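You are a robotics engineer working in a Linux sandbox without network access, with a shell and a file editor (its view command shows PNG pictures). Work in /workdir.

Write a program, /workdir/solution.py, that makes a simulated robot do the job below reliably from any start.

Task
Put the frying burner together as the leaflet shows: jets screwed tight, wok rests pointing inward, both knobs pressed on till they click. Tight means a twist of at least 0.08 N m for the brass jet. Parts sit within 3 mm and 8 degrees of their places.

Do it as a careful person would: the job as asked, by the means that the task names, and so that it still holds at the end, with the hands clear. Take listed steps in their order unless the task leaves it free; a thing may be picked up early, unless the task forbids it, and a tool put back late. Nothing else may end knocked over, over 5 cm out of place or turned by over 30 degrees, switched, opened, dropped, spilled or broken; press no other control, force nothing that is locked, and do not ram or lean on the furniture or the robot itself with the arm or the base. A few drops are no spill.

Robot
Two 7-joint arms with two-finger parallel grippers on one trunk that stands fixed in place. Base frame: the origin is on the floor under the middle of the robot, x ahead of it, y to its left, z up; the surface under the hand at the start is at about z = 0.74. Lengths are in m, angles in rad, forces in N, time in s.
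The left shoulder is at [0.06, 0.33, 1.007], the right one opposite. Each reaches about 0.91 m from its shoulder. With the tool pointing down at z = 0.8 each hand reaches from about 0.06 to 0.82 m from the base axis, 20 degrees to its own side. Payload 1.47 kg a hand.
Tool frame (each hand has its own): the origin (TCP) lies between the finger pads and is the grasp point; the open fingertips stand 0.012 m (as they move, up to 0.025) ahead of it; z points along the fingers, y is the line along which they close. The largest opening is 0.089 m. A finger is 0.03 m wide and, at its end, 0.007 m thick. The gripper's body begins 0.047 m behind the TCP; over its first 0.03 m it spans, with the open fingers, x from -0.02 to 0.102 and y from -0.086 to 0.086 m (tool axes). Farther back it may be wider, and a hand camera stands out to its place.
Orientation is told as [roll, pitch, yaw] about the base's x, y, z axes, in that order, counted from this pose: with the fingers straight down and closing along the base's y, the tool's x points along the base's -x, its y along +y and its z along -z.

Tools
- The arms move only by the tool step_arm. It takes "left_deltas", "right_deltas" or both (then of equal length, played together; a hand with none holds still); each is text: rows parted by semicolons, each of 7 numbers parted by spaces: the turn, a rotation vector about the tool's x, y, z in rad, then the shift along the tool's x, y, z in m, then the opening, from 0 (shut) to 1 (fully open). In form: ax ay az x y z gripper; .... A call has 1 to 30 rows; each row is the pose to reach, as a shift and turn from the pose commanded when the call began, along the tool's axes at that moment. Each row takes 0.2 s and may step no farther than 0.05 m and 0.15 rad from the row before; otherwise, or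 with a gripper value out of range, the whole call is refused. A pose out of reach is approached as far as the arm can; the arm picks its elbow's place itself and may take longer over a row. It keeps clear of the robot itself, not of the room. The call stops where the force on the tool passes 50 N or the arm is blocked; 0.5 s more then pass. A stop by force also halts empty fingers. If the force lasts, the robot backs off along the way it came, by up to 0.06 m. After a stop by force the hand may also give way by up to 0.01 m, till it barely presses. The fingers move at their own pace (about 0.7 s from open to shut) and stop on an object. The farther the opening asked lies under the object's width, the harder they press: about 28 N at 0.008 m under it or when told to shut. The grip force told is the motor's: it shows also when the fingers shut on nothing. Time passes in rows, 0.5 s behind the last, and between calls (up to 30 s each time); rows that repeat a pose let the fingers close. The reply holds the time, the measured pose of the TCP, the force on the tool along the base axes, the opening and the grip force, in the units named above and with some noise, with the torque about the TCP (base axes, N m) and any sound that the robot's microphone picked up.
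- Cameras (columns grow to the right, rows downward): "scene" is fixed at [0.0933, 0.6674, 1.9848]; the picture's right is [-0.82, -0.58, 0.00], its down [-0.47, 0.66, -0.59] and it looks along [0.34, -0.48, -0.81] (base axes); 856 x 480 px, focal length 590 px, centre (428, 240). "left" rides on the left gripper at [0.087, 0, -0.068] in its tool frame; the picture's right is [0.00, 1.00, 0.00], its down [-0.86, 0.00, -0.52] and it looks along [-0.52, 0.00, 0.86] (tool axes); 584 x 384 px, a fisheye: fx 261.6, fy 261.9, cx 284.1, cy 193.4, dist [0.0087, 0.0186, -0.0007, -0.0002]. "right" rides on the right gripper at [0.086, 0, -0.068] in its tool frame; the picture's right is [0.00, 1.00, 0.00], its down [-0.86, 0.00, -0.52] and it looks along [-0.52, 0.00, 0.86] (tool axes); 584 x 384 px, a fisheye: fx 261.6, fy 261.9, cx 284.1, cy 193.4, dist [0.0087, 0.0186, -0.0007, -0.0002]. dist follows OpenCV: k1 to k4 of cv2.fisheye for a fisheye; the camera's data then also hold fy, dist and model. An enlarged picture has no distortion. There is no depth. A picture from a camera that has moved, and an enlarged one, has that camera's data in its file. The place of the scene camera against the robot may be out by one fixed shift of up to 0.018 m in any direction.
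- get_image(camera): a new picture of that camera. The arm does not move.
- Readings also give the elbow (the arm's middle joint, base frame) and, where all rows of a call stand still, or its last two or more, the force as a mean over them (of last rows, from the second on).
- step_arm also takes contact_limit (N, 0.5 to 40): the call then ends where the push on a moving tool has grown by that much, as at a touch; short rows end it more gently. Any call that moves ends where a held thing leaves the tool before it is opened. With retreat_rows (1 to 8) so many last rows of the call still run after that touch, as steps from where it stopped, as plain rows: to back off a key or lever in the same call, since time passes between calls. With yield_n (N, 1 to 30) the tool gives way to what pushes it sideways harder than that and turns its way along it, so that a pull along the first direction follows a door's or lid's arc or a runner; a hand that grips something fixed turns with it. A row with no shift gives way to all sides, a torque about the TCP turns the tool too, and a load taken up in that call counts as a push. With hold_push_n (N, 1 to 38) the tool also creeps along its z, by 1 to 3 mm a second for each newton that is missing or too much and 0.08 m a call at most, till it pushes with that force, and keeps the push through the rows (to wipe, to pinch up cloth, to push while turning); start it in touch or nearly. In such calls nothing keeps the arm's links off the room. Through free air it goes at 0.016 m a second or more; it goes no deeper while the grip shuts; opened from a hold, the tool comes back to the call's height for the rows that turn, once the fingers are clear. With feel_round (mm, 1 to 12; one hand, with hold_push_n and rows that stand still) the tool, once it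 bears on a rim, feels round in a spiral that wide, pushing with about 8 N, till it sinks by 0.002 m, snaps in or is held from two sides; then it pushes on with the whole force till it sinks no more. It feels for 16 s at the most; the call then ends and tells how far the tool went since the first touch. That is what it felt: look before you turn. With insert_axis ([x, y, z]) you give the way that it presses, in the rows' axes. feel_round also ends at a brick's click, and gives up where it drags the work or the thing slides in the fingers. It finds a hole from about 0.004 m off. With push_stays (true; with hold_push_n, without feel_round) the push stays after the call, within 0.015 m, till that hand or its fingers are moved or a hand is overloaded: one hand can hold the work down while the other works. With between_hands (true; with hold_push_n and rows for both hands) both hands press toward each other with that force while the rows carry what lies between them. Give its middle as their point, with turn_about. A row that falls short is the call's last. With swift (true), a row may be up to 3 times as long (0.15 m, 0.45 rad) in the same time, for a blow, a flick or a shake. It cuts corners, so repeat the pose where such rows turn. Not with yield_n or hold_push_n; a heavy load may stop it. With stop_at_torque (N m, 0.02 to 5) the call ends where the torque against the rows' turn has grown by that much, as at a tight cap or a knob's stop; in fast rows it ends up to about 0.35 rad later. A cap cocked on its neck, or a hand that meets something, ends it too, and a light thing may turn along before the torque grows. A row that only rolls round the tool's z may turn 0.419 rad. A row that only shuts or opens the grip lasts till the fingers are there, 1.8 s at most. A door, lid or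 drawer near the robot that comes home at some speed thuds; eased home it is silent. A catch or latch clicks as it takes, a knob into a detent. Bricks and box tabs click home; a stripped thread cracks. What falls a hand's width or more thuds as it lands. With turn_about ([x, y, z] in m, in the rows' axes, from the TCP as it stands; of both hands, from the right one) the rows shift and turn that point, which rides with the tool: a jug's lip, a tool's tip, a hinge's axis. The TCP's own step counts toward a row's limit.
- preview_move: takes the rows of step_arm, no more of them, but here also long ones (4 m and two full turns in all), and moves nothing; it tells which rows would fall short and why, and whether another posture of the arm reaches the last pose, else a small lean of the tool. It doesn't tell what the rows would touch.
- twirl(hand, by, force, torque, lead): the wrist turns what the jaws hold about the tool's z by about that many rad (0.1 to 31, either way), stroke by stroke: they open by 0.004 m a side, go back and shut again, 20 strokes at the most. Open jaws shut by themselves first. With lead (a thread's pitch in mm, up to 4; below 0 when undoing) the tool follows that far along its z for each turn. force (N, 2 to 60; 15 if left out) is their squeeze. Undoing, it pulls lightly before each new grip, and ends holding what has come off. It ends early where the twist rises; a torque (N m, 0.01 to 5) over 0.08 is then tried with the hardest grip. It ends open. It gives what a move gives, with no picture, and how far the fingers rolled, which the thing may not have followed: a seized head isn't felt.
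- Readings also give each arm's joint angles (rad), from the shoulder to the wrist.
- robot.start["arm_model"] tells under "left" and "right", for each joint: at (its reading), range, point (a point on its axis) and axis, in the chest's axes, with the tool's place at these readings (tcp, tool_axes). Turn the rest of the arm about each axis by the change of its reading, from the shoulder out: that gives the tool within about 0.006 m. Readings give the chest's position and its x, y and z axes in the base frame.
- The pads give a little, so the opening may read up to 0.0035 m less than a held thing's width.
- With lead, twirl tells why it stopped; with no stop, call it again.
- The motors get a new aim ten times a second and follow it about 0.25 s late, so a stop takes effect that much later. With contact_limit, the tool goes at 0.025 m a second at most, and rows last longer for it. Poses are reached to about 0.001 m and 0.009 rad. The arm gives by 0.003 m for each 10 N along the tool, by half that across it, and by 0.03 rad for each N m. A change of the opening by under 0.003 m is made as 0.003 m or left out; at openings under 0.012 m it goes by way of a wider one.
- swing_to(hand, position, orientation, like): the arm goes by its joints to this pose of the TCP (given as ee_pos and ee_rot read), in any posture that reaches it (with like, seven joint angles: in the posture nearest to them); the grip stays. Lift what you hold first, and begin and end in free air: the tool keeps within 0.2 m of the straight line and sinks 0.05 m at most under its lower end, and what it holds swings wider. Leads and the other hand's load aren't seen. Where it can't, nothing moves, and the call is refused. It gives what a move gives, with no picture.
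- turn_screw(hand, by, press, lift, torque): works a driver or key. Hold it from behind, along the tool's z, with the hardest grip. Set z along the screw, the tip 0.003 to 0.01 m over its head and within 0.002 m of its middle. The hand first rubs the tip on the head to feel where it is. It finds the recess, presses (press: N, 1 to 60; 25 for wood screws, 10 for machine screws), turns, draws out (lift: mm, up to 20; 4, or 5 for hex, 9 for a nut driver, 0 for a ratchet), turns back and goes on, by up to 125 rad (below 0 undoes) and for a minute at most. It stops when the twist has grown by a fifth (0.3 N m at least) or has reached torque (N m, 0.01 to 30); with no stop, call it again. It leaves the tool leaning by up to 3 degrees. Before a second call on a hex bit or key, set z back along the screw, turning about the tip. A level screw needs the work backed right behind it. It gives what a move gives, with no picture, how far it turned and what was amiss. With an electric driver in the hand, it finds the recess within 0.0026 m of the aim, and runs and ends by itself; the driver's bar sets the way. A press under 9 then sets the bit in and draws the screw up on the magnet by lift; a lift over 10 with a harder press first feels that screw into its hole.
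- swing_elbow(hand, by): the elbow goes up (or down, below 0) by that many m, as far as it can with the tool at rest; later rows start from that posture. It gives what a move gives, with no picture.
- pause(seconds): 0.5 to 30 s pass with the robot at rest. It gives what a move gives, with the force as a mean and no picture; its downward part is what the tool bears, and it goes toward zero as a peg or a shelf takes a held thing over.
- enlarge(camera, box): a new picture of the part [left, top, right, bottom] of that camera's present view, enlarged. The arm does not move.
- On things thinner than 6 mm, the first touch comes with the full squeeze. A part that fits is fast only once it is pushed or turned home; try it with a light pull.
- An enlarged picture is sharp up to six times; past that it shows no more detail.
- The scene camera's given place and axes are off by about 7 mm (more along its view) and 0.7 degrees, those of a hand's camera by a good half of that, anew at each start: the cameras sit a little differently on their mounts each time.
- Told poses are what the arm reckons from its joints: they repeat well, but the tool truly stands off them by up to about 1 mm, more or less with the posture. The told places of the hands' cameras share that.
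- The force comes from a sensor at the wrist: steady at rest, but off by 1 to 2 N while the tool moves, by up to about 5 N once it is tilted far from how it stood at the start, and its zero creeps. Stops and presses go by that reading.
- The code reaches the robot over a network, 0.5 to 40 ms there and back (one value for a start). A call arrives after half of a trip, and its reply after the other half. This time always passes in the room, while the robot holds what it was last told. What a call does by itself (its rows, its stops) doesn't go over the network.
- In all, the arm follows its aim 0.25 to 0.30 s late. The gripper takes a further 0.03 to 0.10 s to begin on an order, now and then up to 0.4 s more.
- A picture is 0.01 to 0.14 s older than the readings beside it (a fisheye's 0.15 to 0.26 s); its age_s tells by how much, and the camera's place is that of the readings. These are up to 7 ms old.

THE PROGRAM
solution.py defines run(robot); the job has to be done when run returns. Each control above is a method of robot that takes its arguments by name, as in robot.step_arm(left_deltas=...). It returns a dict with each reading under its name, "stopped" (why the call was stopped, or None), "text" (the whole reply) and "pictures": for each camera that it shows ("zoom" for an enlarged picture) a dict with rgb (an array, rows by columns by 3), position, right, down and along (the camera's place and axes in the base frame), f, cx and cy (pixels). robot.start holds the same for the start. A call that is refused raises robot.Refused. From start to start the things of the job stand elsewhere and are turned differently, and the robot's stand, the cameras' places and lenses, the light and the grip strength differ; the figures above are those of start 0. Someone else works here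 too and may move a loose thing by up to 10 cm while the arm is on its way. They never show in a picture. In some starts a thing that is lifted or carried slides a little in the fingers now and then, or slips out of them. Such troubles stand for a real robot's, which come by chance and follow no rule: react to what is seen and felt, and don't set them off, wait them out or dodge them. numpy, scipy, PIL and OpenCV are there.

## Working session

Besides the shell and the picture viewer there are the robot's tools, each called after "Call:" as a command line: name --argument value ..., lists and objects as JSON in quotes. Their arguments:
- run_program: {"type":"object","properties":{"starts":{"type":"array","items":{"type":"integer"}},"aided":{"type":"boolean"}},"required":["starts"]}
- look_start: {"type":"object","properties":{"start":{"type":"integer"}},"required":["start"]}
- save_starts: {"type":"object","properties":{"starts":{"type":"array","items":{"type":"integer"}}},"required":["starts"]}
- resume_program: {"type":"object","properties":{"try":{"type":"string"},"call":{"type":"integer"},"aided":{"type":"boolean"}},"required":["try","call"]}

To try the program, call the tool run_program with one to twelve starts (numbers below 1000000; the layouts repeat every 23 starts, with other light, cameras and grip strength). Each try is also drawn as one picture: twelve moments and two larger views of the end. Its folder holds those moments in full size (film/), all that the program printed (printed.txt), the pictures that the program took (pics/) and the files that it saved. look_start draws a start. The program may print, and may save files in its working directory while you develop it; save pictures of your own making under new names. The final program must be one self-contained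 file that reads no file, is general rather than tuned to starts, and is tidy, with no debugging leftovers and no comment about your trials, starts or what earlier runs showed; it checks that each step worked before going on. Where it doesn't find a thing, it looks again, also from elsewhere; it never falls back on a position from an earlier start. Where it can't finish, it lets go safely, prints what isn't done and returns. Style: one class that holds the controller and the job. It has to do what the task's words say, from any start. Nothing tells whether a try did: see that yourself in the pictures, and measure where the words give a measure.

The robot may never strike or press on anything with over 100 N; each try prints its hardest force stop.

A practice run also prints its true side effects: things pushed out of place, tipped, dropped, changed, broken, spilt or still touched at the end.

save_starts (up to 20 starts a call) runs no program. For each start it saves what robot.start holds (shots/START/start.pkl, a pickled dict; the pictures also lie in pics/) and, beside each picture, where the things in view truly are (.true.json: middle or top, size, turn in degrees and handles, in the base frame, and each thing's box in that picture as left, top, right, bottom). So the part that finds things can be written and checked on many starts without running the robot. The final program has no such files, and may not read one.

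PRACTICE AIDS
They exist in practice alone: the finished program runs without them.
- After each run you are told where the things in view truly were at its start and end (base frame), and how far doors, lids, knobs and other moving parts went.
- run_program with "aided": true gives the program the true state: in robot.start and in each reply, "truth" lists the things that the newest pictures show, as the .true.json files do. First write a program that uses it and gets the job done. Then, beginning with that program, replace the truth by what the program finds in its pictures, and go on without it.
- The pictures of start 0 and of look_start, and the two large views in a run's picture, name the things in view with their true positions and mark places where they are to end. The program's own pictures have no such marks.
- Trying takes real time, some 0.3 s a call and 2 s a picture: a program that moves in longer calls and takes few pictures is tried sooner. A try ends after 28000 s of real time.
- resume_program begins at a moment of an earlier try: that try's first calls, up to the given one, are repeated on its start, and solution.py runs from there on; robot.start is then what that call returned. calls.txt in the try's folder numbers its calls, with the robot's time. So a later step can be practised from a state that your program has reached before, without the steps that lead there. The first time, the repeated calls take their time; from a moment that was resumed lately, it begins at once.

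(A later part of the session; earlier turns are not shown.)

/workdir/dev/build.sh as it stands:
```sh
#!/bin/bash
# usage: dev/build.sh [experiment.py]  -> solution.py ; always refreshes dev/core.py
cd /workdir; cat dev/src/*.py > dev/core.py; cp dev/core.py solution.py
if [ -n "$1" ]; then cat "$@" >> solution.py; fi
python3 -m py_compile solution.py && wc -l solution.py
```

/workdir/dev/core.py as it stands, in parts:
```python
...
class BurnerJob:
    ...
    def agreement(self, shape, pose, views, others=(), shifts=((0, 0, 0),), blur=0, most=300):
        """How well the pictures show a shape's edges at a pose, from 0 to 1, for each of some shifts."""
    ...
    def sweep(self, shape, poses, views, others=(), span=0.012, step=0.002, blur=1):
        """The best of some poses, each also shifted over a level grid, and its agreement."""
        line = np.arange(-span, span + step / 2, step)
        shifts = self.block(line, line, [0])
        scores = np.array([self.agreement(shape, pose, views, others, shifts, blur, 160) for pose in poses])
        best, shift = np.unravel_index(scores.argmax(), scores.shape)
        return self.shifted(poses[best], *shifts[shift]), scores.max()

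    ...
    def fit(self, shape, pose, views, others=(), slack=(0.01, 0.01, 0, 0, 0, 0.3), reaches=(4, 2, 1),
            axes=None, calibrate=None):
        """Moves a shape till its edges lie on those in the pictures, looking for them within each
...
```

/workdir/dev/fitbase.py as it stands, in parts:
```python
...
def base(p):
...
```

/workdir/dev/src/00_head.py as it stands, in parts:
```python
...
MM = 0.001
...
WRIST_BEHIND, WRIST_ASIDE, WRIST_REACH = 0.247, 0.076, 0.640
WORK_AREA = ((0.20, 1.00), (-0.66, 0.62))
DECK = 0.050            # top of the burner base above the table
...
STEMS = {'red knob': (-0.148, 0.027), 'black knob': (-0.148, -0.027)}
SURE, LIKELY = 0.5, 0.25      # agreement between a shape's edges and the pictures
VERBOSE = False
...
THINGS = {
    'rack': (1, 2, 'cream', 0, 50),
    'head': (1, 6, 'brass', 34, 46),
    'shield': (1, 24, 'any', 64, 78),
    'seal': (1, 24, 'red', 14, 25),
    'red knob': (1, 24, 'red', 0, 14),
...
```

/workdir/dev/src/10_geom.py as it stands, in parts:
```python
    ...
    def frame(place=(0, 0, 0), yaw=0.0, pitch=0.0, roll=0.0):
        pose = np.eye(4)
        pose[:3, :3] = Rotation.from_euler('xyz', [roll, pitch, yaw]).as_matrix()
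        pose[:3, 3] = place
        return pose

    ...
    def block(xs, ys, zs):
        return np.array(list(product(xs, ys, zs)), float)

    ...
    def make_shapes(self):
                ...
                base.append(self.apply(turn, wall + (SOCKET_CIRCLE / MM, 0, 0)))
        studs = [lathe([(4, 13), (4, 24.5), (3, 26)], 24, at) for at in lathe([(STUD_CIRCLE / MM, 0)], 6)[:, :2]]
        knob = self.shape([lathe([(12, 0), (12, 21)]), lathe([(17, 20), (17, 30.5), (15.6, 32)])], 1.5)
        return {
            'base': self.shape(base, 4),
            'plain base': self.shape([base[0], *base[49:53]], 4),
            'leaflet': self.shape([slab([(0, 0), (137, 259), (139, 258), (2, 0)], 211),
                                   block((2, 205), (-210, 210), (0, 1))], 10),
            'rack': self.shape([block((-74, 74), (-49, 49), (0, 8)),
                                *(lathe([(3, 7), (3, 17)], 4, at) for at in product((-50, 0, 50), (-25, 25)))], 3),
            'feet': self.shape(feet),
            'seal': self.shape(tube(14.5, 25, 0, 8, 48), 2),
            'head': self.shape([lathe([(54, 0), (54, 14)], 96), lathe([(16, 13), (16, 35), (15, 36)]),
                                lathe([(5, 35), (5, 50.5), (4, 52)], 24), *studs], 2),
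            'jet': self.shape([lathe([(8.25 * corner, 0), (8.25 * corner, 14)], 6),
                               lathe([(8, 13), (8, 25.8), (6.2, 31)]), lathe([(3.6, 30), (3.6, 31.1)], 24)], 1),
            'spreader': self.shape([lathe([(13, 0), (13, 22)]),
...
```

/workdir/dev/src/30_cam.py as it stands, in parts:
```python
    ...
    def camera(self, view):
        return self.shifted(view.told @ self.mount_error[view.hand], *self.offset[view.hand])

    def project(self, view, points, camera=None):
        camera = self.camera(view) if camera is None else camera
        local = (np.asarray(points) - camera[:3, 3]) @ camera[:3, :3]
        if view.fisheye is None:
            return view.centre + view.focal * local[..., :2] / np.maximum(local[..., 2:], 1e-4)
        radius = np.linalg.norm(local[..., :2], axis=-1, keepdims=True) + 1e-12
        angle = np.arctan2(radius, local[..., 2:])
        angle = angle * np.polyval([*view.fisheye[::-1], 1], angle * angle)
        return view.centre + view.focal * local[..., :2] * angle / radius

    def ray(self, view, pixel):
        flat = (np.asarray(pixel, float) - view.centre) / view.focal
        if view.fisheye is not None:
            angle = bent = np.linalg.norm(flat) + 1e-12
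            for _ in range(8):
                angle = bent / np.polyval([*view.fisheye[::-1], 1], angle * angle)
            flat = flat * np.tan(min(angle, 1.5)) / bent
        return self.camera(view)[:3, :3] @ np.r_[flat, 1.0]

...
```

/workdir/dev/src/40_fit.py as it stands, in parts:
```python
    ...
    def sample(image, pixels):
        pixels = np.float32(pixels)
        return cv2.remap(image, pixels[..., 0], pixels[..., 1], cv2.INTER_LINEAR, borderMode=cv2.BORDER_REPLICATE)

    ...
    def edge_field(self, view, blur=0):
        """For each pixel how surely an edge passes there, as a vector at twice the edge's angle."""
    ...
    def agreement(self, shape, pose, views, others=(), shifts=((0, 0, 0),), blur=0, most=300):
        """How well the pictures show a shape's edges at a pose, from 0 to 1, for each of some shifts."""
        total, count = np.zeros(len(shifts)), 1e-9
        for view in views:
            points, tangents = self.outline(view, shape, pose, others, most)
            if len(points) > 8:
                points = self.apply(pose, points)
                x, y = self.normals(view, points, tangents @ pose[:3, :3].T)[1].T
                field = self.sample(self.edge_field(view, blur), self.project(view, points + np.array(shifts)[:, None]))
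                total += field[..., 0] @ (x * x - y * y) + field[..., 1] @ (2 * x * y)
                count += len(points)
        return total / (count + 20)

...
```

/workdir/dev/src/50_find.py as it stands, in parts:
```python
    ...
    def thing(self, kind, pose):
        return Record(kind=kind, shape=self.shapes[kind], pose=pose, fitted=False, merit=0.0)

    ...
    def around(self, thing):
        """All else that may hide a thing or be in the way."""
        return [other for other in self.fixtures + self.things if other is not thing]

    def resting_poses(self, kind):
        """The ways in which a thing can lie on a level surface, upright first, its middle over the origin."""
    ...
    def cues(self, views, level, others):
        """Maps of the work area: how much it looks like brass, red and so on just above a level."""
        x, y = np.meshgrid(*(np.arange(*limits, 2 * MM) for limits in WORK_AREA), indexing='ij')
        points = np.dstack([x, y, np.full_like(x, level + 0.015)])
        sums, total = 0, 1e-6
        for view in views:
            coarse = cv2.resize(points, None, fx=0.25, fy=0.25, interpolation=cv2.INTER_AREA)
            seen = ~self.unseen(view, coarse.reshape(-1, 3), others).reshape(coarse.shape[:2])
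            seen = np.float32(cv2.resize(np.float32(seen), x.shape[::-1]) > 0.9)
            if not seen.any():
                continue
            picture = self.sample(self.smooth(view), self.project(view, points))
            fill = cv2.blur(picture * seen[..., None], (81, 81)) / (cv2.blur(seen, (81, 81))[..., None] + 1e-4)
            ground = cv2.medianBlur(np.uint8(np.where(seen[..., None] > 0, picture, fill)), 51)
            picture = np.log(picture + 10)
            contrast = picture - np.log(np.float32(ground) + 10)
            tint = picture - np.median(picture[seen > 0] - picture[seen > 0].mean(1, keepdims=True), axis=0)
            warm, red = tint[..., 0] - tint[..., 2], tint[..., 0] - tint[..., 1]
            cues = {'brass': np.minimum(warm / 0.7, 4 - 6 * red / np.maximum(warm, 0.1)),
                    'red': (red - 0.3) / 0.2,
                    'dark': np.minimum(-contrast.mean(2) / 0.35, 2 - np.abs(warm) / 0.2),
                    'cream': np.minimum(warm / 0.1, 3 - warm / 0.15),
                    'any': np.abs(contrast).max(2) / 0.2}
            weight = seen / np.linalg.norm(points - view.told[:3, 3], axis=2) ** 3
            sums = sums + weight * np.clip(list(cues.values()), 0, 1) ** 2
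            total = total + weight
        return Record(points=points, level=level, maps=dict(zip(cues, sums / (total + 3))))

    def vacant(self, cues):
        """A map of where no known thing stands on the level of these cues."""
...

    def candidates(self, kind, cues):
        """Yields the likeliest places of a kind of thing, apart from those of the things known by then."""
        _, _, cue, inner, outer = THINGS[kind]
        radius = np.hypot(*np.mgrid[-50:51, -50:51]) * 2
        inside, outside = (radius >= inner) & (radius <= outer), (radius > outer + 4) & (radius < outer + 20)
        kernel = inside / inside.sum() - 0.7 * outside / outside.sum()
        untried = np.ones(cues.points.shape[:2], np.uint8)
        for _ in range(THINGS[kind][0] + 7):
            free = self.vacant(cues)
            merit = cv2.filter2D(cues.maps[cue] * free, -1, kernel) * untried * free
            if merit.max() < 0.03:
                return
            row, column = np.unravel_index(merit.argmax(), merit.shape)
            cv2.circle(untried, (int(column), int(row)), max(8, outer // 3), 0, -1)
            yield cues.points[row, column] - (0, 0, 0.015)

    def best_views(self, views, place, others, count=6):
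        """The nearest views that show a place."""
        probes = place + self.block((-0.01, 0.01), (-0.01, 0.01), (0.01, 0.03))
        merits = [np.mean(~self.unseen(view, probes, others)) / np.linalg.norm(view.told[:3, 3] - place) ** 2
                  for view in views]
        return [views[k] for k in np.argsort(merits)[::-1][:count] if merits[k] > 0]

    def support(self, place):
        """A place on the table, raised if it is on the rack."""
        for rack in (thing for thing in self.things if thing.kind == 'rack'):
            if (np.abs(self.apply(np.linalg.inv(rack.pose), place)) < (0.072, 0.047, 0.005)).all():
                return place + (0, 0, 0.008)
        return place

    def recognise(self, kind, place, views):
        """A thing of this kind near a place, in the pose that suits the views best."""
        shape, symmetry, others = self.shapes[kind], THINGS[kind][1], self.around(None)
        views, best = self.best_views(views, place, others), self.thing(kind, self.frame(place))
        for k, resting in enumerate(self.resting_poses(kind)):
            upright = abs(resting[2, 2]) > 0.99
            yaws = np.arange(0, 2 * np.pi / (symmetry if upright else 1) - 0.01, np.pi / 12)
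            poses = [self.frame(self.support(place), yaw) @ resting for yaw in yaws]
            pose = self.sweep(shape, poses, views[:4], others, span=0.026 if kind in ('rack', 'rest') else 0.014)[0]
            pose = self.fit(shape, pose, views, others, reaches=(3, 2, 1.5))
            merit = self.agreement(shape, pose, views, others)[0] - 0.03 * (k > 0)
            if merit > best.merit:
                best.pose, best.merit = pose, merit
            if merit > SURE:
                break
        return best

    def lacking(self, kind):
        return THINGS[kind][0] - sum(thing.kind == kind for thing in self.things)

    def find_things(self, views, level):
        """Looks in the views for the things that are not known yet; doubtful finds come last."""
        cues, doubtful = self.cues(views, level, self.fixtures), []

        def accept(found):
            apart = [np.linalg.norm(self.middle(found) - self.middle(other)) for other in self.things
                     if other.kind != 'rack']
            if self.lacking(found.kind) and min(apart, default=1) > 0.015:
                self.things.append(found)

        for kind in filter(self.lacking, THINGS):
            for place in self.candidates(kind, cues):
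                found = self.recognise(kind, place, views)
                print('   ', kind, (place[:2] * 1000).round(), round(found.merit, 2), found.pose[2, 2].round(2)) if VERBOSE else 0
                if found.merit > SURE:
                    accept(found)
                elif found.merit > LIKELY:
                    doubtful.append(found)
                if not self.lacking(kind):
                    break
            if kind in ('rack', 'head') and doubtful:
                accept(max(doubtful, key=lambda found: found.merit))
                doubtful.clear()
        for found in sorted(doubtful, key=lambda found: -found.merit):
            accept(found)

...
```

View /workdir/pics/a.png

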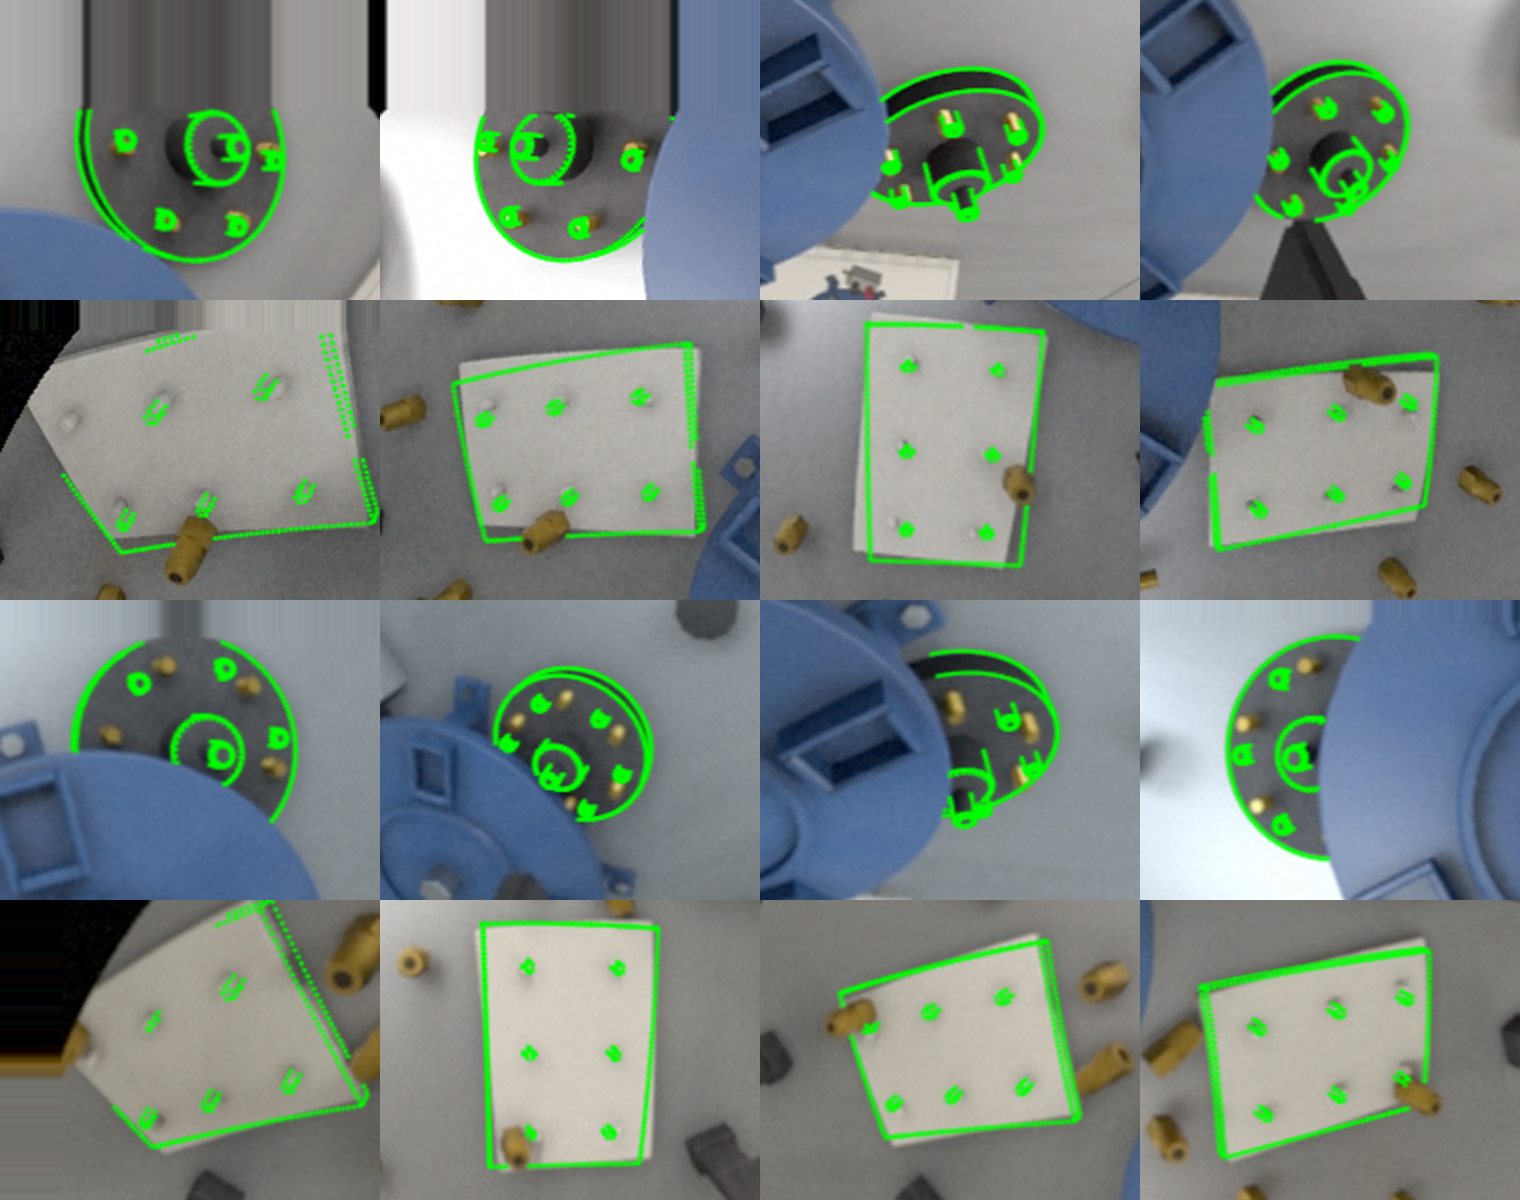

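```bash
cd /workdir && python3 - <<'EOF'
p='/workdir/dev/src/50_find.py'; s=open(p).read()
a=s.index("    def candidates("); b=s.index("    def best_views(")
s=s[:a]+'''    def candidates(self, kind, cues):
        """Yields the likeliest places of a kind of thing, apart from those of the things known by then."""
        _, _, cue, inner, outer = THINGS[kind]
        radius = np.hypot(*np.mgrid[-50:51, -50:51]) * 2
        inside, outside = (radius >= inner) & (radius <= outer), (radius > outer + 4) & (radius < outer + 20)
        surround = cv2.filter2D(np.maximum(cues.maps[cue], 0.5 * cues.hidden), -1, outside / outside.sum())
        untried = np.ones(cues.points.shape[:2], np.uint8)
        for _ in range(THINGS[kind][0] + 12):
            free = self.vacant(cues)
            merit = cv2.filter2D(cues.maps[cue] * free, -1, inside / inside.sum()) * (1 - surround) ** 2
            merit *= untried * free
            if merit.max() < 0.02:
                return
            row, column = np.unravel_index(merit.argmax(), merit.shape)
            cv2.circle(untried, (int(column), int(row)), max(9, outer // 3), 0, -1)
            yield cues.points[row, column] - (0, 0, 0.015)

'''+s[b:]
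s=s.replace("level=level, maps=","level=level, hidden=total < 3, maps=")
a=s.index("    def recognise("); b=s.index("    def lacking(")
s=s[:a]+'''    def recognise(self, kind, place, views, tumbled):
        """A thing of this kind near a place, in the pose that suits the views best."""
        shape, symmetry, others = self.shapes[kind], THINGS[kind][1], self.around(None)
        views, best = self.best_views(views, place, others), self.thing(kind, self.frame(place))
        for k, resting in enumerate(self.resting_poses(kind)[:None if tumbled else 1]):
            period = 2 * np.pi / (symmetry if abs(resting[2, 2]) > 0.99 else 1)
            step = 0.08 if kind in ('rack', 'head') else np.pi / 12
            poses = [self.frame(self.support(place), yaw) @ resting for yaw in np.arange(0, period - 0.01, step)]
            pose = self.sweep(shape, poses, views[:4], others, span=0.024 if kind in ('rack', 'rest') else 0.014)[0]
            pose = self.fit(shape, pose, views, others, reaches=(4, 3, 2, 1.5))
            merit = self.agreement(shape, pose, views, others)[0] - 0.03 * (k > 0)
            if merit > best.merit:
                best.pose, best.merit = pose, merit
            if merit > SURE:
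                break
        return best

'''+s[b:]
a=s.index("        for kind in filter(self.lacking, THINGS):"); b=s.index("        for found in sorted(doubtful")
s=s[:a]+'''        for tumbled, kind in product((False, True), THINGS):
            for place in self.candidates(kind, cues) if self.lacking(kind) else ():
                found = self.recognise(kind, place, views, tumbled or kind == 'jet')
                print('   ', kind, (place[:2] * 1000).round(), round(found.merit, 2), found.pose[2, 2].round(2)) if VERBOSE else 0
                if found.merit > SURE:
                    accept(found)
                elif found.merit > LIKELY:
                    doubtful.append(found)
                if not self.lacking(kind):
                    break
'''+s[b:]
open(p,'w').write(s)
p='/workdir/dev/src/00_head.py'; s=open(p).read()
s=s.replace("SURE, LIKELY = 0.5, 0.25","SURE, LIKELY = 0.45, 0.25")
open(p,'w').write(s)
p='/workdir/dev/src/10_geom.py'; s=open(p).read()
s=s.replace("block((-74, 74), (-49, 49), (0, 8))","block((-73.7, 73.7), (-49, 49), (0, 7.5))")
open(p,'w').write(s)
EOF
dev/build.sh; cd dev; export OMP_NUM_THREADS=1; (python3 t_find.py -v 0 1 2 3 4 5 > /tmp/a.txt 2>&1 & python3 t_find.py -v 6 7 8 9 10 11 > /tmp/b.txt 2>&1; wait); cat /tmp/a.txt /tmp/b.txt | grep leaf | sed -e 's/ [a-z]*:0\.[5-9][0-9]\/[012] / /g' -e 's/ [a-z]*:0\.[5-9][0-9]\/[012] / /g' -e 's/ [a-z]*:0\.[5-9][0-9]\/[012] / /g'; cat /tmp/a.txt /tmp/b.txt | grep -v leaf | grep -E " 0\.[34][0-9]* -?[01]" | tr -s ' ' | tr '\n' ';'
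```

```text
679 solution.py
Still running in the background as job /tmp/bash_jobs.1000/ef22dbf0ff3f (pid 2505).
```

```bash
cat /tmp/a.txt /tmp/b.txt | cut -c1-100 | head -40; ps aux | grep t_find | head; uptime
```

```text
    rack [ 524. -284.] 0.58 1.0
    head [646. 170.] 0.59 1.0
    shield [606. 404.] 0.71 1.0
    seal [520. 182.] 0.87 1.0
    red knob [424.   6.] 0.79 1.0
    rest [ 540. -624.] 0.12 1.0
    rest [514. 254.] 0.12 1.0
    rest [ 296. -620.] 0.23 1.0
    rest [200. 414.] 0.14 1.0
    rest [ 616. -134.] 0.15 1.0
    rest [ 640. -224.] 0.63 1.0
    rest [ 200. -410.] 0.05 1.0
    rest [556. 576.] 0.03 1.0
    rest [ 314. -618.] 0.25 1.0
    rest [ 398. -280.] 0.64 1.0
    rest [610. 578.] 0.01 1.0
    rest [648. 578.] 0.05 1.0
    rest [380. 574.] 0.03 1.0
    rest [628. 580.] 0.04 1.0
    rest [536. 576.] 0.04 1.0
    rest [440. 576.] 0.03 1.0
    black knob [514. 252.] 0.77 1.0
    jet [ 370. -176.] 0.58 1.0
    jet [ 722. -482.] 0.53 1.0
    jet [ 364. -384.] 0.56 1.0
    jet [ 472. -348.] 0.53 -0.02
    jet [ 724. -252.] 0.59 1.0
    jet [ 744. -210.] 0.62 1.0
    spreader [ 556. -314.] 0.07 1.0
    spreader [ 818. -346.] 0.14 1.0
    spreader [436. 184.] 0.64 1.0
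    rest [ 540. -624.] 0.12 -0.03
    rest [ 296. -620.] 0.23 1.0
    rest [200. 414.] 0.19 -0.85
    rest [ 616. -134.] 0.25 -0.08
    rest [ 200. -410.] 0.16 -0.85
    rest [556. 576.] 0.11 -0.85
    rest [ 314. -618.] 0.25 1.0
    rest [610. 578.] 0.12 -0.08
    rest [648. 578.] 0.08 -0.08
agent     2538  0.0  0.0   4320  2672 ?        S    12:26   0:00 grep t_find
 12:26:03 up  1:33,  0 users,  load average: 1.27, 1.78, 1.53
```

```bash
kill -- -$(cat /tmp/bash_jobs.1000/ef22dbf0ff3f/pid); cd /workdir && python3 - <<'EOF'
p='/workdir/dev/src/30_cam.py'; s=open(p).read()
a=s.index("    def project("); b=s.index("    def ray(")
s=s[:a]+'''    def project(self, view, points, camera=None):
        points = np.asarray(points)
        inverse = np.linalg.inv(self.camera(view) if camera is None else camera).astype(points.dtype)
        x, y, z = (inverse[:3, :3] @ points.reshape(-1, 3).T + inverse[:3, 3:]).reshape(3, *points.shape[:-1])
        if view.fisheye is None:
            scale = 1 / np.maximum(z, 1e-4)
        else:
            radius = np.sqrt(x * x + y * y) + 1e-9
            angle = np.arctan2(radius, z)
            scale = angle * np.polyval(np.array([*view.fisheye[::-1], 1], points.dtype), angle * angle) / radius
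        (fx, fy), (cx, cy) = view.focal.tolist(), view.centre.tolist()
        return np.stack([cx + fx * x * scale, cy + fy * y * scale], -1)

'''+s[b:]
open(p,'w').write(s)
p='/workdir/dev/src/40_fit.py'; s=open(p).read()
s=s.replace("""                field = self.sample(self.edge_field(view, blur), self.project(view, points + np.array(shifts)[:, None]))
""","""                pixels = self.project(view, np.float32(points) + np.float32(shifts)[:, None])
                field = self.sample(self.edge_field(view, blur), pixels)
""")
open(p,'w').write(s)
p='/workdir/dev/src/50_find.py'; s=open(p).read()
s=s.replace("""        x, y = np.meshgrid(*(np.arange(*limits, 2 * MM) for limits in WORK_AREA), indexing='ij')
        points = np.dstack([x, y, np.full_like(x, level + 0.015)])
""","""        x, y = np.meshgrid(*(np.arange(*limits, 2 * MM) for limits in WORK_AREA), indexing='ij')
        points = np.float32(np.dstack([x + self.base[0, 3], y + self.base[1, 3], np.full_like(x, level + 0.015)]))
""")
s=s.replace("""        surround = cv2.filter2D(np.maximum(cues.maps[cue], 0.5 * cues.hidden), -1, outside / outside.sum())
""","""        clutter = np.maximum(cues.maps[cue], cues.hidden * (cue == 'any'))
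        surround = cv2.filter2D(clutter, -1, outside / outside.sum()) * (0.9 if cue == 'any' else 0.4)
""")
s=s.replace("""inside / inside.sum()) * (1 - surround) ** 2
            merit *= untried * free
            if merit.max() < 0.02:""","""inside / inside.sum()) - surround
            merit *= untried * free
            if merit.max() < 0.04:""")
s=s.replace("range(THINGS[kind][0] + 12)","range(THINGS[kind][0] + 8)")
open(p,'w').write(s)
p='/workdir/dev/src/00_head.py'; s=open(p).read()
s=s.replace("WORK_AREA = ((0.20, 1.00), (-0.66, 0.62))","WORK_AREA = ((-0.43, 0.33), (-0.58, 0.58))      # about the middle of the burner base")
open(p,'w').write(s)
EOF
dev/build.sh; cd dev; export OMP_NUM_THREADS=1; cat > show_find.sh <<'EOF'
cat /tmp/a.txt /tmp/b.txt | grep leaf | sed -e 's/ [a-z]*:0\.[5-9][0-9]\/[012] / /g' -e 's/ [a-z]*:0\.[5-9][0-9]\/[012] / /g' -e 's/ [a-z]*:0\.[5-9][0-9]\/[012] / /g' -e 's/ [a-z]*:0\.[5-9][0-9]\/[012] / /g'; cat /tmp/a.txt /tmp/b.txt | grep -v leaf | grep -E " 0\.[34][0-9]* -?[01]" | tr -s ' ' | tr '\n' ';'; echo; cat /tmp/a.txt /tmp/b.txt | grep -v leaf | awk '{print $1}' | sort | uniq -c | tr '\n' ' '
EOF
(timeout 280 python3 t_find.py -v 0 1 2 3 4 5 > /tmp/a.txt 2>&1 & timeout 280 python3 t_find.py -v 6 7 8 9 10 11 > /tmp/b.txt 2>&1; wait); sh show_find.sh
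```

```text
684 solution.py
0 17 leaf [147.   4.] -0.07 [0.74] 1+10s rack:0.63 jet:0.53/1L spr:0.64/1
1 17 leaf [149. -51.] 0.09 [0.69] 1+21s rack:0.53 jet:0.37/2L
2 17 leaf [138.  77.] -0.14 [0.65] 1+10s rack:0.52 jet:0.57/0L spr:0.69/0
3 17 leaf [135.  37.] 0.04 [0.7] 1+10s rack:0.59 spr:0.56/1
4 17 leaf [145. -87.] -0.01 [0.76] 1+8s rack:0.59 spr:0.65/2
5 17 leaf [146. -10.] 0.0 [0.73] 1+9s rack:0.65 jet:0.49/1L spr:0.64/0
6 17 leaf [158. -16.] -0.05 [0.74] 1+10s rack:0.58 spr:0.59/1
7 17 leaf [156. -30.] -0.05 [0.73] 1+9s rack:0.58 spr:0.65/1
8 17 leaf [134.  83.] -0.07 [0.73] 1+8s rack:0.63 res:0.66/3 jet:0.49/2 spr:0.68/1
9 17 leaf [127. 126.] 0.08 [0.67] 1+9s rack:0.60 spr:0.52/1
10 17 leaf [136.  -8.] 0.05 [0.7] 1+10s rack:0.60 spr:0.59/1
11 17 leaf [157. -13.] 0.05 [0.73] 1+9s rack:0.57 spr:0.59/1
 jet [463. 16.] 0.35 -0.02; jet [473. 32.] 0.37 -0.02; jet [463. 16.] 0.35 -0.02; jet [473. 32.] 0.37 -0.02; jet [ 521. -425.] 0.49 -0.02; jet [ 832. -447.] 0.49 1.0;
     12 black      13 head      93 jet      12 rack      12 red      60 rest      13 seal      12 shield      25 spreader bash: kill: (-2505) - No such process
```

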